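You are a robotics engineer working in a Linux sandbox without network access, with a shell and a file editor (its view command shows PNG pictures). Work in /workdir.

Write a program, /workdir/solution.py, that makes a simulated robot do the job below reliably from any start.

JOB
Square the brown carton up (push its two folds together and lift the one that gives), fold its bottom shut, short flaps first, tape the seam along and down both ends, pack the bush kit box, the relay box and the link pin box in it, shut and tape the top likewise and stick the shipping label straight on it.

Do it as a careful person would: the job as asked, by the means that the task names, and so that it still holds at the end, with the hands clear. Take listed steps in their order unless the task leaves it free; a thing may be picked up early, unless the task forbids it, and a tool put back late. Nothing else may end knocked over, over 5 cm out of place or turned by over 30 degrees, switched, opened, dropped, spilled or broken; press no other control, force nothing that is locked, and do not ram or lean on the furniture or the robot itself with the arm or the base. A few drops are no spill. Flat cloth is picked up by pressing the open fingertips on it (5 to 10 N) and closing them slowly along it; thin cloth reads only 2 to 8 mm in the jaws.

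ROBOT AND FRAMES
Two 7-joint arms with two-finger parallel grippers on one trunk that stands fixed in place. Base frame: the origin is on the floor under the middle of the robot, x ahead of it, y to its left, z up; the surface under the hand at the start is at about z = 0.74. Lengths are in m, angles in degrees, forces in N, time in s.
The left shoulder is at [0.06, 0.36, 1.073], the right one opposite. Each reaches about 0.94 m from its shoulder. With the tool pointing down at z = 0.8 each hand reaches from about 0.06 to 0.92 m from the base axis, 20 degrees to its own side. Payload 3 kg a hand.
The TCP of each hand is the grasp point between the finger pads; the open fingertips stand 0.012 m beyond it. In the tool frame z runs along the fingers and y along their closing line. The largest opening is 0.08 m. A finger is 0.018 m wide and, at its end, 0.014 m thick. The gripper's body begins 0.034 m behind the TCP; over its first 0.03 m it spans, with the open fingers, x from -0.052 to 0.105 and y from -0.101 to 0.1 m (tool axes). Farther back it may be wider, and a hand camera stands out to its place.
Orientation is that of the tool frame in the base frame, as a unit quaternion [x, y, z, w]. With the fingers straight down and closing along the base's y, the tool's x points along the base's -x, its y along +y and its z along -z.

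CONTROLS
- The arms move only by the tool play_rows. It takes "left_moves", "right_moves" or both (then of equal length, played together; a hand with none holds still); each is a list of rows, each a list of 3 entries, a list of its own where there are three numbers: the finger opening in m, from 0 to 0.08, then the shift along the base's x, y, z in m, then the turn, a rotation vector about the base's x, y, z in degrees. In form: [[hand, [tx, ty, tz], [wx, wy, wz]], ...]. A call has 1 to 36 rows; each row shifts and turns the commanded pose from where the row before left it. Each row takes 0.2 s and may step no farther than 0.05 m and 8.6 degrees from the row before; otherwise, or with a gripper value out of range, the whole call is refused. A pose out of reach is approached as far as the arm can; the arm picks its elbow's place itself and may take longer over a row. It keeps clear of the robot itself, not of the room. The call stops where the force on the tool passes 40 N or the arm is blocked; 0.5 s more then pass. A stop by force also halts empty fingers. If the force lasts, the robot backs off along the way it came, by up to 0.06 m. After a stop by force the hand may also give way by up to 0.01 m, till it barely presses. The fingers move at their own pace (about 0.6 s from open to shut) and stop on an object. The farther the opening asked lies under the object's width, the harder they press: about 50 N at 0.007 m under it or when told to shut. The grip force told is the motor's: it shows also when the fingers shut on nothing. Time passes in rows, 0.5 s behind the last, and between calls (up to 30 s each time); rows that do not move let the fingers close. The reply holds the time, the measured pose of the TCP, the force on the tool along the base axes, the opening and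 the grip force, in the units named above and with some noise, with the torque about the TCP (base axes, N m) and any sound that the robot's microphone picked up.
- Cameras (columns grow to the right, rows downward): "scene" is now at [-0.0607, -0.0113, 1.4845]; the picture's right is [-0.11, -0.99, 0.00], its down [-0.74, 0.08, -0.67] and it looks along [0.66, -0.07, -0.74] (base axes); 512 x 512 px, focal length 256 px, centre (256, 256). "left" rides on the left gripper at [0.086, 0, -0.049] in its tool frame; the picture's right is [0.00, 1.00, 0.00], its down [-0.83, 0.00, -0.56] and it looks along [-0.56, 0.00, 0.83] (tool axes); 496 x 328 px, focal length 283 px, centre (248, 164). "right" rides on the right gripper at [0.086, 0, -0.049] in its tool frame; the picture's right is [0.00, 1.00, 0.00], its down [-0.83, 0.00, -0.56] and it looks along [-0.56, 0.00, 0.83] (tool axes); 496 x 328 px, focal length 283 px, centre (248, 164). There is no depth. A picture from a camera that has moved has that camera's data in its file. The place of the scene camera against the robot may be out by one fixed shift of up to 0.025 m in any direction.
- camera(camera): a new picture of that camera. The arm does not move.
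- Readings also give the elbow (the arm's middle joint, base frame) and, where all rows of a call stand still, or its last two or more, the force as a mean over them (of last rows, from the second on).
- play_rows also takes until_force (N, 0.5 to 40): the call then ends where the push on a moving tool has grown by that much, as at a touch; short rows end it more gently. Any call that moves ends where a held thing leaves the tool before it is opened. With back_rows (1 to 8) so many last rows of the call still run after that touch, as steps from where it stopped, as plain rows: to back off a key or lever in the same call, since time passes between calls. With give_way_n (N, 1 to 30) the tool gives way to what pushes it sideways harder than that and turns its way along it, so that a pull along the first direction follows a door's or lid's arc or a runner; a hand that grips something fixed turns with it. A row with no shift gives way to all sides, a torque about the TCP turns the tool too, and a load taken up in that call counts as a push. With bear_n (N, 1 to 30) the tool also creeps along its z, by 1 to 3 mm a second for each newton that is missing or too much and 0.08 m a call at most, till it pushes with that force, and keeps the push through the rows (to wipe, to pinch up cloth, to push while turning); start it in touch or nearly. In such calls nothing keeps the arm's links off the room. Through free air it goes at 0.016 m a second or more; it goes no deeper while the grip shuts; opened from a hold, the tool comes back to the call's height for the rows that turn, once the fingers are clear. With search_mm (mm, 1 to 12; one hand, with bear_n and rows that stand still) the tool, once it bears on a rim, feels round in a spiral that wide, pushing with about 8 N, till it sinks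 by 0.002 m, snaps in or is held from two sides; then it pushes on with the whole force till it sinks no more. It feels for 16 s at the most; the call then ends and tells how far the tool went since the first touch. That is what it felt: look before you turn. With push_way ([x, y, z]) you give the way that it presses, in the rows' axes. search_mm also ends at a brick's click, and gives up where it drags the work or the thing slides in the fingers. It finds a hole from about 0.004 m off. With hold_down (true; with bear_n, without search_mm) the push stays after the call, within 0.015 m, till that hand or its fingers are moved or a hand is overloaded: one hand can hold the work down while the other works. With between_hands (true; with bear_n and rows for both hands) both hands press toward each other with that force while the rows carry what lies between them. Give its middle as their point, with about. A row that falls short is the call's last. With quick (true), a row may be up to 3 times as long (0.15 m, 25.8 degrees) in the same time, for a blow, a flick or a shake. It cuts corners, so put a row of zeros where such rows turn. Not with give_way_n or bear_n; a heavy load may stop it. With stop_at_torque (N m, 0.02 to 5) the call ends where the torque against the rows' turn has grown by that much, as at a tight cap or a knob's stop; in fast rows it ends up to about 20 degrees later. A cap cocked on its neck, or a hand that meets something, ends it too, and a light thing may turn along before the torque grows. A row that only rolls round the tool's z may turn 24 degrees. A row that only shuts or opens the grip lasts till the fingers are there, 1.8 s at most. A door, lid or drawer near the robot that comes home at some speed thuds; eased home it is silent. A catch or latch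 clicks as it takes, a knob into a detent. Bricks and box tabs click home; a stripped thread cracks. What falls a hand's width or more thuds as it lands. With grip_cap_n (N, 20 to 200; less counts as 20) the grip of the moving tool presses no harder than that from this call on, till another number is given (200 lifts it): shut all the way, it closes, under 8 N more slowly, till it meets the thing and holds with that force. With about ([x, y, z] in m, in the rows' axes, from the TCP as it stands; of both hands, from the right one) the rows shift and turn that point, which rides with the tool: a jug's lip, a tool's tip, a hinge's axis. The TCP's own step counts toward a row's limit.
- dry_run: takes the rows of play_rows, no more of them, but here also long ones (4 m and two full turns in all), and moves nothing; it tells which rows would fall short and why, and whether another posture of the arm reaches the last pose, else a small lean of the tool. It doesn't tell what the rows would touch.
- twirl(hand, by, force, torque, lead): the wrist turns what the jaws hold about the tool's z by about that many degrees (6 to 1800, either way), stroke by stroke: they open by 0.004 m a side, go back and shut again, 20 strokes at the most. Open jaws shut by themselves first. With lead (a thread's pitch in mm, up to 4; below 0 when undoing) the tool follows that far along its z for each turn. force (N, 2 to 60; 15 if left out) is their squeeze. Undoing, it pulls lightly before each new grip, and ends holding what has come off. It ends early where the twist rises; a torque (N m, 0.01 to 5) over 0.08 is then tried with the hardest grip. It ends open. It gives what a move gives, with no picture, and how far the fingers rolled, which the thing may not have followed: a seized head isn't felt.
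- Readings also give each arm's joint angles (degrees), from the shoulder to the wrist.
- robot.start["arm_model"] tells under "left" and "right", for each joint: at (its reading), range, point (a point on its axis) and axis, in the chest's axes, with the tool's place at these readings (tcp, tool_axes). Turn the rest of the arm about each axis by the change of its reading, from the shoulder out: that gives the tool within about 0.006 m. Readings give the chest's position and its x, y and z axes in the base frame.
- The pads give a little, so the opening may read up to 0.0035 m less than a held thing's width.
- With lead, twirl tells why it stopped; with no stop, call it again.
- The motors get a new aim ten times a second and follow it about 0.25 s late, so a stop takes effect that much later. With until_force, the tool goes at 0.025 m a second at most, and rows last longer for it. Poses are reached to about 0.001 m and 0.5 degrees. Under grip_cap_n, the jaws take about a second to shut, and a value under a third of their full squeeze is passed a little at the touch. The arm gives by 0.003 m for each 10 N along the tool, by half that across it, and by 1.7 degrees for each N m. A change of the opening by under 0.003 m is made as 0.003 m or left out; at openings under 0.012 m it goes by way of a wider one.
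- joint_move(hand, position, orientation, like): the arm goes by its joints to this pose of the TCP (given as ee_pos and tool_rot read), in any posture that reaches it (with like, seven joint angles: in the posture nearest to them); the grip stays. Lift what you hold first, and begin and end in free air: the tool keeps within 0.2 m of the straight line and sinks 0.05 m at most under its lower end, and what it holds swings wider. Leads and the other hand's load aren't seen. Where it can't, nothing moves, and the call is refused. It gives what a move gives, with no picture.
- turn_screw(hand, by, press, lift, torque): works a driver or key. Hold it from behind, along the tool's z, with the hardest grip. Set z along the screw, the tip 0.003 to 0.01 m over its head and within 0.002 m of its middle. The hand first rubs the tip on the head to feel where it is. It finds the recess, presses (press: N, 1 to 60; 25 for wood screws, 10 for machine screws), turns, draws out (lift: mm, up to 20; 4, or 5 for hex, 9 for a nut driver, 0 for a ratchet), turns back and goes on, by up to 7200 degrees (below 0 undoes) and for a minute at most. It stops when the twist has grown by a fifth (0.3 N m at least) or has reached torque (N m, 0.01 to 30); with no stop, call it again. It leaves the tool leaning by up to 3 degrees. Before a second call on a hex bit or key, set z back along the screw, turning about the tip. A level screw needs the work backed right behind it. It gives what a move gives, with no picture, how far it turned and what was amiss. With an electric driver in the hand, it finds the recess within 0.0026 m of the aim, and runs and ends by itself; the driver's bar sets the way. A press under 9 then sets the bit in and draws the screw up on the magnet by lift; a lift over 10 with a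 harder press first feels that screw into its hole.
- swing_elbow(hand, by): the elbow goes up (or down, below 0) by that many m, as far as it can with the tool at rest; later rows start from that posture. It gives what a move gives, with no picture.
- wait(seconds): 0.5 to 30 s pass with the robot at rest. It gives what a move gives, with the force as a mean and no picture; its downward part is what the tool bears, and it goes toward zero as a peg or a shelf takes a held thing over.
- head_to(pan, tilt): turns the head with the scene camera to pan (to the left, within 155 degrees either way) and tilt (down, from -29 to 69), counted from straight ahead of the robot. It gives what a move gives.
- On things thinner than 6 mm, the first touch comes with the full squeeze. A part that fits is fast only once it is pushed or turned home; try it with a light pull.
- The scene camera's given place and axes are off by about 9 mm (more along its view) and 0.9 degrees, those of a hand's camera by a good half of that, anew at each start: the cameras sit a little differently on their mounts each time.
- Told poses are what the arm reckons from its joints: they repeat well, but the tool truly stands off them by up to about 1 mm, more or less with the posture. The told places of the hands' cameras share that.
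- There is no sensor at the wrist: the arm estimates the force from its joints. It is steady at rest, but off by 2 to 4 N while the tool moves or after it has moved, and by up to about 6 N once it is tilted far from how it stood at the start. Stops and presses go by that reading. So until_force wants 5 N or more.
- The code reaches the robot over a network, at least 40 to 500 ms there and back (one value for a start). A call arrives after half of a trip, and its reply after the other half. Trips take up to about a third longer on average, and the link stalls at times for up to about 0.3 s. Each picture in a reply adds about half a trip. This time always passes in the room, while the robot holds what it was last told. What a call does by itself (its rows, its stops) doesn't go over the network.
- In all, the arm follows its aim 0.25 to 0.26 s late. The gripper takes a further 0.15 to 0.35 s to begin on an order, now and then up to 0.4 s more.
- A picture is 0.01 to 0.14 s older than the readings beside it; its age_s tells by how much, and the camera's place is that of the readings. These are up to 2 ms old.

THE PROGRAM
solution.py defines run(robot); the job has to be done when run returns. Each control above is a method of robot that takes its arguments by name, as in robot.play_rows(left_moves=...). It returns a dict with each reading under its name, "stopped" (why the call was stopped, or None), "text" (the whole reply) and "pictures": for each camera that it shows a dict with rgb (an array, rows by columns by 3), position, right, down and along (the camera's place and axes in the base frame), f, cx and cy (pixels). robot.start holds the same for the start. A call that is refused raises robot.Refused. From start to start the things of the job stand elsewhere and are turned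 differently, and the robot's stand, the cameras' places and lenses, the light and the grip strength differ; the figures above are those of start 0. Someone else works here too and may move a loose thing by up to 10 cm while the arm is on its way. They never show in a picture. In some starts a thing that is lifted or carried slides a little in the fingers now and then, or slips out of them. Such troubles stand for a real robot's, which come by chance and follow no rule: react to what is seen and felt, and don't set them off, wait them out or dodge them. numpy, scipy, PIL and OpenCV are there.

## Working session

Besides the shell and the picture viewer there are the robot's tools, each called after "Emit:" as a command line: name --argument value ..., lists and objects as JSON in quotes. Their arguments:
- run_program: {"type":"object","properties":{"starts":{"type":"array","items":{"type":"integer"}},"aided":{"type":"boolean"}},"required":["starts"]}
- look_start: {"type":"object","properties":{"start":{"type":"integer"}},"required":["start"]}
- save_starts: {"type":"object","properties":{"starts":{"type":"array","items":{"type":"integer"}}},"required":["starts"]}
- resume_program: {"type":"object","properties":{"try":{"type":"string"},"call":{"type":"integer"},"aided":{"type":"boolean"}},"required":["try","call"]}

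Start 0 reads:
clock: 0.0
left_ee_pos: [0.5618, 0.2208, 1.0672]
left_tool_rot: [0.0, 1.0, 0.0, 0.0]
left_wrist_force: [0.0, 0.0, 0.0]
left_ft_torque: [0.0, 0.0, 0.0]
left_grip_width: 0.0799
left_grasp_force: 0.1
left_joint angles: [10.9, -4.3, 4.5, 124.2, 0.4, 60.0, 15.2]
left_elbow: [0.1159, 0.343, 1.3939]
right_ee_pos: [0.6216, -0.2102, 1.0485]
right_tool_rot: [0.001, 1.0, 0.0, 0.0]
right_wrist_force: [0.0, 0.0, 0.0]
right_ft_torque: [0.0, 0.0, 0.0]
right_grip_width: 0.0799
right_grasp_force: 0.2
right_joint angles: [10.8, 6.9, 4.4, 113.2, -0.6, 60.0, 15.5]
right_elbow: [0.1761, -0.3319, 1.377]
chest position: [0.0001, 0.0001, 1.073]
chest axes: [[1.0, -0.0004, 0.0], [0.0004, 1.0, 0.0], [0.0, 0.0, 1.0]]
head pan, tilt: [-6.3, 48.1]
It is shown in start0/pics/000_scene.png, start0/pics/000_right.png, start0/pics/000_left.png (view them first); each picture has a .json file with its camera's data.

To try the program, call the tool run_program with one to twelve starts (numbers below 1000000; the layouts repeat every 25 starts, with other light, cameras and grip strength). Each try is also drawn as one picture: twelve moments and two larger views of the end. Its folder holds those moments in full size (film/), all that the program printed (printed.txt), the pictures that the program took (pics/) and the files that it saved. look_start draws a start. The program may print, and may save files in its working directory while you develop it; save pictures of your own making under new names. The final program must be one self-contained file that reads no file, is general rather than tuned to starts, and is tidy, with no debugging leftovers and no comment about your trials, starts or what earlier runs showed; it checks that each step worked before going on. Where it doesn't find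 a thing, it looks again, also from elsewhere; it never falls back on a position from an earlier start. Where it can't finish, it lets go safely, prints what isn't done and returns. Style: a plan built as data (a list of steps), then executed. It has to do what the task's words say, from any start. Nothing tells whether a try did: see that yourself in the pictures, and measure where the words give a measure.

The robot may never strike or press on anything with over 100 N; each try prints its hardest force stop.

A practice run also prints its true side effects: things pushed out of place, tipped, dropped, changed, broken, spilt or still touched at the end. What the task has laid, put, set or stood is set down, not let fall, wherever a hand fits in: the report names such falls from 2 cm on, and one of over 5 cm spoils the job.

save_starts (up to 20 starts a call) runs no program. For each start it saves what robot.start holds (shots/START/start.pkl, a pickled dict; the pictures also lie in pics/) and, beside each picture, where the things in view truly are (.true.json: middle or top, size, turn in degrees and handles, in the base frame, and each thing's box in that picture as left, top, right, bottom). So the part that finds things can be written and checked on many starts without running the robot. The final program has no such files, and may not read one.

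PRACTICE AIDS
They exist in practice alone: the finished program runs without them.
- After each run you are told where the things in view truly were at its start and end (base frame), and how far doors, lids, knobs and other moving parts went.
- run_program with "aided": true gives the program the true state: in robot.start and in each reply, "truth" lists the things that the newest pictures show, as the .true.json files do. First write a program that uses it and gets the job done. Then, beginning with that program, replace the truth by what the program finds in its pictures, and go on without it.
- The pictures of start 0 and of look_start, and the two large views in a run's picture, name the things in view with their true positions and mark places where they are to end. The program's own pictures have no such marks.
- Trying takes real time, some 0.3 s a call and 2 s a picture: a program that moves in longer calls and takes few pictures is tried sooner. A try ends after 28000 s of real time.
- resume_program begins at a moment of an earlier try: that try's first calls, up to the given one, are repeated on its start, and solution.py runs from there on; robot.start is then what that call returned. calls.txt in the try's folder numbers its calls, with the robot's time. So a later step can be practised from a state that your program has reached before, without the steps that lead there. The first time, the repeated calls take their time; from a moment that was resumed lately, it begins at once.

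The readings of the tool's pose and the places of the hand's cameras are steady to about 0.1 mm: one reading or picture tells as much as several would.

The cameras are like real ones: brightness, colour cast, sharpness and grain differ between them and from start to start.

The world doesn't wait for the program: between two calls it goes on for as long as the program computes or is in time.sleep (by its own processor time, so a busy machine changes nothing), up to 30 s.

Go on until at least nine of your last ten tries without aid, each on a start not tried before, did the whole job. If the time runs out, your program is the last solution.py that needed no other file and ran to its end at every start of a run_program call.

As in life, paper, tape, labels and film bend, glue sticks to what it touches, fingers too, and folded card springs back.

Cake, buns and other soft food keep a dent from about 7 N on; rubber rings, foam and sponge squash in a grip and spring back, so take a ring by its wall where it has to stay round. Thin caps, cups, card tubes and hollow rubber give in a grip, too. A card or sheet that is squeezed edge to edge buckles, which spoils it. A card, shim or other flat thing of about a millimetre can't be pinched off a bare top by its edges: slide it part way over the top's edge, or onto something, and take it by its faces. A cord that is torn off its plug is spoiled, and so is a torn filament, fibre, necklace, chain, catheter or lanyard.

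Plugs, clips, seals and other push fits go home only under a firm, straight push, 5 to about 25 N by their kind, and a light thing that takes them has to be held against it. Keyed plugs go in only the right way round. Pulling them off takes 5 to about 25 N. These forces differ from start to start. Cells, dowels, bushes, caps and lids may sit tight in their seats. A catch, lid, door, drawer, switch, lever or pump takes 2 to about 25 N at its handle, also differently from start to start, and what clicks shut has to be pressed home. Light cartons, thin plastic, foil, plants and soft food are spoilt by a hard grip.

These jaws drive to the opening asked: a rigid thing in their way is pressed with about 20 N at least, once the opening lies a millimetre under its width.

```bash
cd /workdir; ls -laR . | head -50; nproc; free -g; python3 -c "import sys; print(sys.version)"
```

```text
.:
total 16
drwxr-xr-x  4 agent agent 4096 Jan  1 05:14 .
drwxr-xr-x 22 root  root  4096 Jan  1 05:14 ..
drwxr-xr-x  2 agent agent 4096 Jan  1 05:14 pics
drwxr-xr-x  3 agent agent 4096 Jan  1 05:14 start0

./pics:
total 8
drwxr-xr-x 2 agent agent 4096 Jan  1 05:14 .
drwxr-xr-x 4 agent agent 4096 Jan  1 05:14 ..

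./start0:
total 12
drwxr-xr-x 3 agent agent 4096 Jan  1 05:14 .
drwxr-xr-x 4 agent agent 4096 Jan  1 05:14 ..
drwxr-xr-x 2 agent agent 4096 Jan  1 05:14 pics

./start0/pics:
total 868
drwxr-xr-x 2 agent agent   4096 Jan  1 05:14 .
drwxr-xr-x 3 agent agent   4096 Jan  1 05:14 ..
-rw-r--r-- 1 agent agent    196 Jan  1  1970 000_left.json
-rw-r--r-- 1 agent agent 217871 Jan  1  1970 000_left.png
-rw-r--r-- 1 agent agent    196 Jan  1  1970 000_right.json
-rw-r--r-- 1 agent agent 253611 Jan  1  1970 000_right.png
-rw-r--r-- 1 agent agent    198 Jan  1  1970 000_scene.json
-rw-r--r-- 1 agent agent 391669 Jan  1  1970 000_scene.png
2
               total        used        free      shared  buff/cache   available
Mem:               3           0           3           0           0           3
Swap:              0           0           0
3.13.15 (main, Aug  5 2026, 12:25:43) [GCC 15.3.0]
```

View /workdir/start0/pics/000_scene.png

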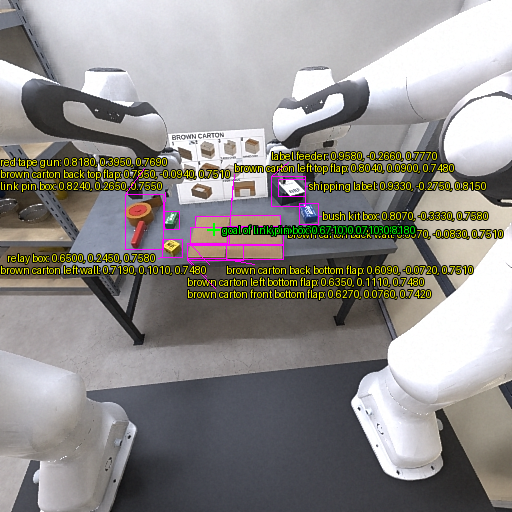

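View /workdir/start0/pics/000_right.png

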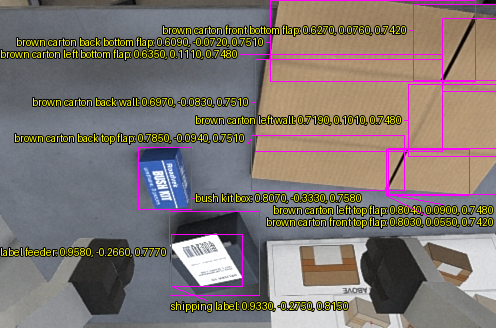

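View /workdir/start0/pics/000_left.png

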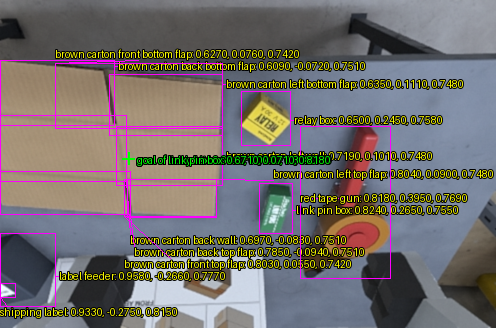

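Emit:
save_starts --starts '[0,1,2,3,4,5,6,7,8,9,10,11,12,13,14,15,16,17,18,19]'

```text
shots/0: start.pkl, pics/000_scene.true.json, pics/000_right.true.json, pics/000_left.true.json
shots/1: start.pkl, pics/000_scene.true.json, pics/000_right.true.json, pics/000_left.true.json
shots/2: start.pkl, pics/000_scene.true.json, pics/000_right.true.json, pics/000_left.true.json
shots/3: start.pkl, pics/000_scene.true.json, pics/000_right.true.json, pics/000_left.true.json
shots/4: start.pkl, pics/000_scene.true.json, pics/000_right.true.json, pics/000_left.true.json
shots/5: start.pkl, pics/000_scene.true.json, pics/000_right.true.json, pics/000_left.true.json
shots/6: start.pkl, pics/000_scene.true.json, pics/000_right.true.json, pics/000_left.true.json
shots/7: start.pkl, pics/000_scene.true.json, pics/000_right.true.json, pics/000_left.true.json
shots/8: start.pkl, pics/000_scene.true.json, pics/000_right.true.json, pics/000_left.true.json
shots/9: start.pkl, pics/000_scene.true.json, pics/000_right.true.json, pics/000_left.true.json
shots/10: start.pkl, pics/000_scene.true.json, pics/000_right.true.json, pics/000_left.true.json
shots/11: start.pkl, pics/000_scene.true.json, pics/000_right.true.json, pics/000_left.true.json
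shots/12: start.pkl, pics/000_scene.true.json, pics/000_right.true.json, pics/000_left.true.json
shots/13: start.pkl, pics/000_scene.true.json, pics/000_right.true.json, pics/000_left.true.json
shots/14: start.pkl, pics/000_scene.true.json, pics/000_right.true.json, pics/000_left.true.json
shots/15: start.pkl, pics/000_scene.true.json, pics/000_right.true.json, pics/000_left.true.json
shots/16: start.pkl, pics/000_scene.true.json, pics/000_right.true.json, pics/000_left.true.json
shots/17: start.pkl, pics/000_scene.true.json, pics/000_right.true.json, pics/000_left.true.json
shots/18: start.pkl, pics/000_scene.true.json, pics/000_right.true.json, pics/000_left.true.json
shots/19: start.pkl, pics/000_scene.true.json, pics/000_right.true.json, pics/000_left.true.json
```

```bash
cd /workdir; cat start0/pics/*.json; pip list 2>/dev/null
```

```text
{"position": [0.4755, 0.2201, 1.1163], "right": [-0.0025, 1.0, -0.0006], "down": [0.8263, 0.0025, 0.5632], "along": [0.5632, 0.0009, -0.8263], "f": 283.2, "cx": 248.0, "cy": 164.0, "age_s": 0.042}{"position": [0.5364, -0.2094, 1.0972], "right": [-0.0002, 1.0, -0.0009], "down": [0.8271, 0.0007, 0.562], "along": [0.562, -0.0006, -0.8271], "f": 283.2, "cx": 248.0, "cy": 164.0, "age_s": 0.033}{"position": [-0.0607, -0.0113, 1.4845], "right": [-0.1095, -0.994, 0.0], "down": [-0.74, 0.0815, -0.6677], "along": [0.6637, -0.0731, -0.7445], "f": 255.9, "cx": 256.0, "cy": 256.0, "age_s": 0.046}
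```

```bash
cd /workdir; ls -R shots/0; cat shots/0/pics/000_scene.true.json; echo; python3 -c "
import pickle
d=pickle.load(open('shots/0/start.pkl','rb'))
for k,v in d.items():
    if k=='pictures':
        for c,p in v.items(): print(c,{a:(b.shape if a=='rgb' else b) for a,b in p.items()})
    else: print(k,':',v)
"
```

```text
shots/0:
pics
start.pkl

shots/0/pics:
000_left.json
000_left.png
000_left.true.json
000_right.json
000_right.png
000_right.true.json
000_scene.json
000_scene.png
000_scene.true.json
{"time_s": 0.0, "things": [{"name": "bush kit box", "centre": [0.807, -0.333, 0.758], "size": [0.09, 0.052, 0.036], "yaw": 5.0, "tilt": 0, "foot_top_z": [0.74, 0.776], "box": [299, 203, 318, 224]}, {"name": "brown carton inside", "top": [0.671, 0.071, 0.818], "size": [0.208, 0.138], "yaw": -97.0}, {"name": "relay box", "centre": [0.65, 0.245, 0.758], "size": [0.05, 0.044, 0.036], "yaw": -128.0, "tilt": 0, "foot_top_z": [0.74, 0.776], "box": [162, 239, 182, 257]}, {"name": "link pin box", "centre": [0.824, 0.265, 0.755], "size": [0.085, 0.036, 0.03], "yaw": -10.0, "tilt": 0, "foot_top_z": [0.74, 0.77], "box": [164, 211, 179, 229]}, {"name": "shipping label", "centre": [0.933, -0.275, 0.815], "size": [0.076, 0.114, 0.0], "yaw": -71.0, "tilt": 0, "foot_top_z": [0.814, 0.816], "box": [278, 179, 305, 196]}, {"name": "brown carton back bottom flap", "centre": [0.609, -0.072, 0.751], "handles": [[0.575, -0.104, 0.751]], "moves": "turns", "axis": [-0.12, -0.99, 0.0], "pivot": [0.647, -0.077, 0.751], "now": 0.0, "shut_open": [90.0, 0.0], "box": [226, 244, 283, 259]}, {"name": "brown carton back wall", "centre": [0.697, -0.083, 0.751], "moves": "turns", "axis": [-0.99, 0.12, 0.0], "pivot": [0.684, -0.192, 0.749], "now": 178.0, "shut_open": [90.0, 0.0], "box": [227, 226, 283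, 245]}, {"name": "brown carton left bottom flap", "centre": [0.635, 0.111, 0.748], "handles": [[0.603, 0.091, 0.749]], "moves": "turns", "axis": [-0.12, -0.99, 0.03], "pivot": [0.673, 0.106, 0.748], "now": 0.0, "shut_open": [90.0, 0.0], "box": [187, 243, 226, 258]}, {"name": "brown carton back top flap", "centre": [0.785, -0.094, 0.751], "handles": [[0.815, -0.097, 0.751]], "moves": "turns", "axis": [0.12, 0.99, 0.0], "pivot": [0.747, -0.089, 0.751], "now": 0.0, "shut_open": [90.0, 0.0], "box": [230, 215, 280, 227]}, {"name": "brown carton front bottom flap", "centre": [0.627, 0.076, 0.742], "handles": [[0.602, 0.115, 0.742]], "moves": "turns", "axis": [0.12, 0.99, 0.0], "pivot": [0.665, 0.072, 0.742], "now": 0.0, "shut_open": [90.0, 0.0], "box": [187, 245, 243, 260]}, {"name": "brown carton left wall", "centre": [0.719, 0.101, 0.748], "moves": "turns", "axis": [-0.99, 0.12, 0.0], "pivot": [0.71, 0.026, 0.749], "now": 2.0, "shut_open": [90.0, 0.0], "box": [190, 227, 229, 244]}, {"name": "brown carton left top flap", "centre": [0.804, 0.09, 0.748], "handles": [[0.833, 0.087, 0.748]], "moves": "turns", "axis": [0.12, 0.99, -0.03], "pivot": [0.766, 0.095, 0.748], "now": 0.0, "shut_open": [90.0, 0.0], "box": [195, 216, 230, 227]}, {"name": "brown carton front top flap", "centre": [0.803, 0.055, 0.742], "handles": [[0.833, 0.052, 0.742]], "moves": "turns", "axis": [-0.12, -0.99, 0.0], "pivot": [0.765, 0.06, 0.742], "now": 0.0, "shut_open": [90.0, 0.0]}, {"name": "label feeder", "centre": [0.958, -0.266, 0.777], "size": [0.12, 0.118, 0.075], "yaw": -71.0, "tilt": 0, "foot_top_z": [0.74, 0.815], "box": [271, 176, 305, 206]}, {"name": "red tape gun", "centre": [0.818, 0.395, 0.769], "size": [0.307, 0.125, 0.058], "yaw": -4.0, "tilt": 0, "foot_top_z": [0.74, 0.798], "handles": [[0.724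, 0.383, 0.769]], "box": [125, 194, 163, 249]}]}
stopped : None
text : clock: 0.0
left_ee_pos: [0.5618, 0.2208, 1.0672]
left_tool_rot: [0.0, 1.0, 0.0, 0.0]
left_wrist_force: [0.0, 0.0, 0.0]
left_ft_torque: [0.0, 0.0, 0.0]
left_grip_width: 0.0799
left_grasp_force: 0.1
left_joint angles: [10.9, -4.3, 4.5, 124.2, 0.4, 60.0, 15.2]
left_elbow: [0.1159, 0.343, 1.3939]
right_ee_pos: [0.6216, -0.2102, 1.0485]
right_tool_rot: [0.001, 1.0, 0.0, 0.0]
right_wrist_force: [0.0, 0.0, 0.0]
right_ft_torque: [0.0, 0.0, 0.0]
right_grip_width: 0.0799
right_grasp_force: 0.2
right_joint angles: [10.8, 6.9, 4.4, 113.2, -0.6, 60.0, 15.5]
right_elbow: [0.1761, -0.3319, 1.377]
chest position: [0.0001, 0.0001, 1.073]
chest axes: [[1.0, -0.0004, 0.0], [0.0004, 1.0, 0.0], [0.0, 0.0, 1.0]]
head pan, tilt: [-6.3, 48.1]
clock : 0.0
left_ee_pos : [0.5618, 0.2208, 1.0672]
left_tool_rot : [0.0, 1.0, 0.0, 0.0]
left_wrist_force : [0.0, 0.0, 0.0]
left_ft_torque : [0.0, 0.0, 0.0]
left_grip_width : 0.0799
left_grasp_force : 0.1
left_joint angles : [10.9, -4.3, 4.5, 124.2, 0.4, 60.0, 15.2]
left_elbow : [0.1159, 0.343, 1.3939]
right_ee_pos : [0.6216, -0.2102, 1.0485]
right_tool_rot : [0.001, 1.0, 0.0, 0.0]
right_wrist_force : [0.0, 0.0, 0.0]
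right_ft_torque : [0.0, 0.0, 0.0]
right_grip_width : 0.0799
right_grasp_force : 0.2
right_joint angles : [10.8, 6.9, 4.4, 113.2, -0.6, 60.0, 15.5]
right_elbow : [0.1761, -0.3319, 1.377]
chest position : [0.0001, 0.0001, 1.073]
chest axes : [[1.0, -0.0004, 0.0], [0.0004, 1.0, 0.0], [0.0, 0.0, 1.0]]
head pan, tilt : [-6.3, 48.1]
scene {'position': array([-0.0607, -0.0113,  1.4845]), 'right': array([-0.1095, -0.994 ,  0.    ]), 'down': array([-0.74  ,  0.0815, -0.6677]), 'along': array([ 0.6637, -0.0731, -0.7445]), 'f': 255.9, 'cx': 256.0, 'cy': 256.0, 'age_s': 0.046, 'rgb': (512, 512, 3)}
right {'position': array([ 0.5364, -0.2094,  1.0972]), 'right': array([-2.e-04,  1.e+00, -9.e-04]), 'down': array([8.271e-01, 7.000e-04, 5.620e-01]), 'along': array([ 5.620e-01, -6.000e-04, -8.271e-01]), 'f': 283.2, 'cx': 248.0, 'cy': 164.0, 'age_s': 0.033, 'rgb': (328, 496, 3)}
left {'position': array([0.4755, 0.2201, 1.1163]), 'right': array([-2.5e-03,  1.0e+00, -6.0e-04]), 'down': array([0.8263, 0.0025, 0.5632]), 'along': array([ 0.5632,  0.0009, -0.8263]), 'f': 283.2, 'cx': 248.0, 'cy': 164.0, 'age_s': 0.042, 'rgb': (328, 496, 3)}
arm_model : {'left': {'at': [10.91, -4.33, 4.49, 124.24, 0.39, 60.04, 15.22], 'range': [[-164.0, 164.0], [-99.0, 99.0], [-164.0, 164.0], [6.0, 174.0], [-164.0, 164.0], [-33.0, 179.0], [-209.0, 119.0]], 'point': [[0.06, 0.36, 0.0], [0.06, 0.36, 0.0], [0.0366, 0.3645, 0.3151], [0.1159, 0.3426, 0.3213], [0.4766, 0.2441, 0.2013], [0.4766, 0.2441, 0.2013], [0.5616, 0.221, 0.0943]], 'axis': [[0.0, 0.0, -1.0], [0.1892, 0.9819, 0.0], [0.0741, -0.0143, -0.9971], [0.2653, 0.9641, 0.0059], [-0.8364, 0.2271, 0.4988], [0.2621, 0.965, 0.0001], [-0.0006, 0.0001, 1.0]], 'slides': [False, False, False, False, False, False, False], 'tcp': [0.5617, 0.221, -0.0057], 'tool_axes':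 [[-1.0, -0.0004, -0.0006], [-0.0004, 1.0, -0.0001], [0.0006, -0.0001, -1.0]]}, 'right': {'at': [10.76, 6.92, 4.36, 113.17, -0.63, 59.98, 15.52], 'range': [[-164.0, 164.0], [-99.0, 99.0], [-164.0, 164.0], [6.0, 174.0], [-164.0, 164.0], [-33.0, 179.0], [-209.0, 119.0]], 'point': [[0.06, -0.36, 0.0], [0.06, -0.36, 0.0], [0.0974, -0.3529, 0.3137], [0.1765, -0.3315, 0.3038], [0.5369, -0.2331, 0.1828], [0.5369, -0.2331, 0.1828], [0.6217, -0.2098, 0.0757]], 'axis': [[0.0, 0.0, 1.0], [-0.1867, 0.9824, 0.0], [0.1184, 0.0225, 0.9927], [-0.2604, 0.9655, 0.0092], [0.8344, 0.2298, -0.5011], [-0.2656, 0.9641, -0.0003], [-0.0007, -0.0005, -1.0]], 'slides': [False, False, False, False, False, False, False], 'tcp': [0.6216, -0.2098, -0.0243], 'tool_axes': [[-1.0, 0.0019, 0.0007], [0.0019, 1.0, -0.0005], [-0.0007, -0.0005, -1.0]]}}
```

Emit:
save_starts --starts '[20,21,22,23,24]'

```text
shots/20: start.pkl, pics/000_scene.true.json, pics/000_right.true.json, pics/000_left.true.json
shots/21: start.pkl, pics/000_scene.true.json, pics/000_right.true.json, pics/000_left.true.json
shots/22: start.pkl, pics/000_scene.true.json, pics/000_right.true.json, pics/000_left.true.json
shots/23: start.pkl, pics/000_scene.true.json, pics/000_right.true.json, pics/000_left.true.json
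shots/24: start.pkl, pics/000_scene.true.json, pics/000_right.true.json, pics/000_left.true.json
```

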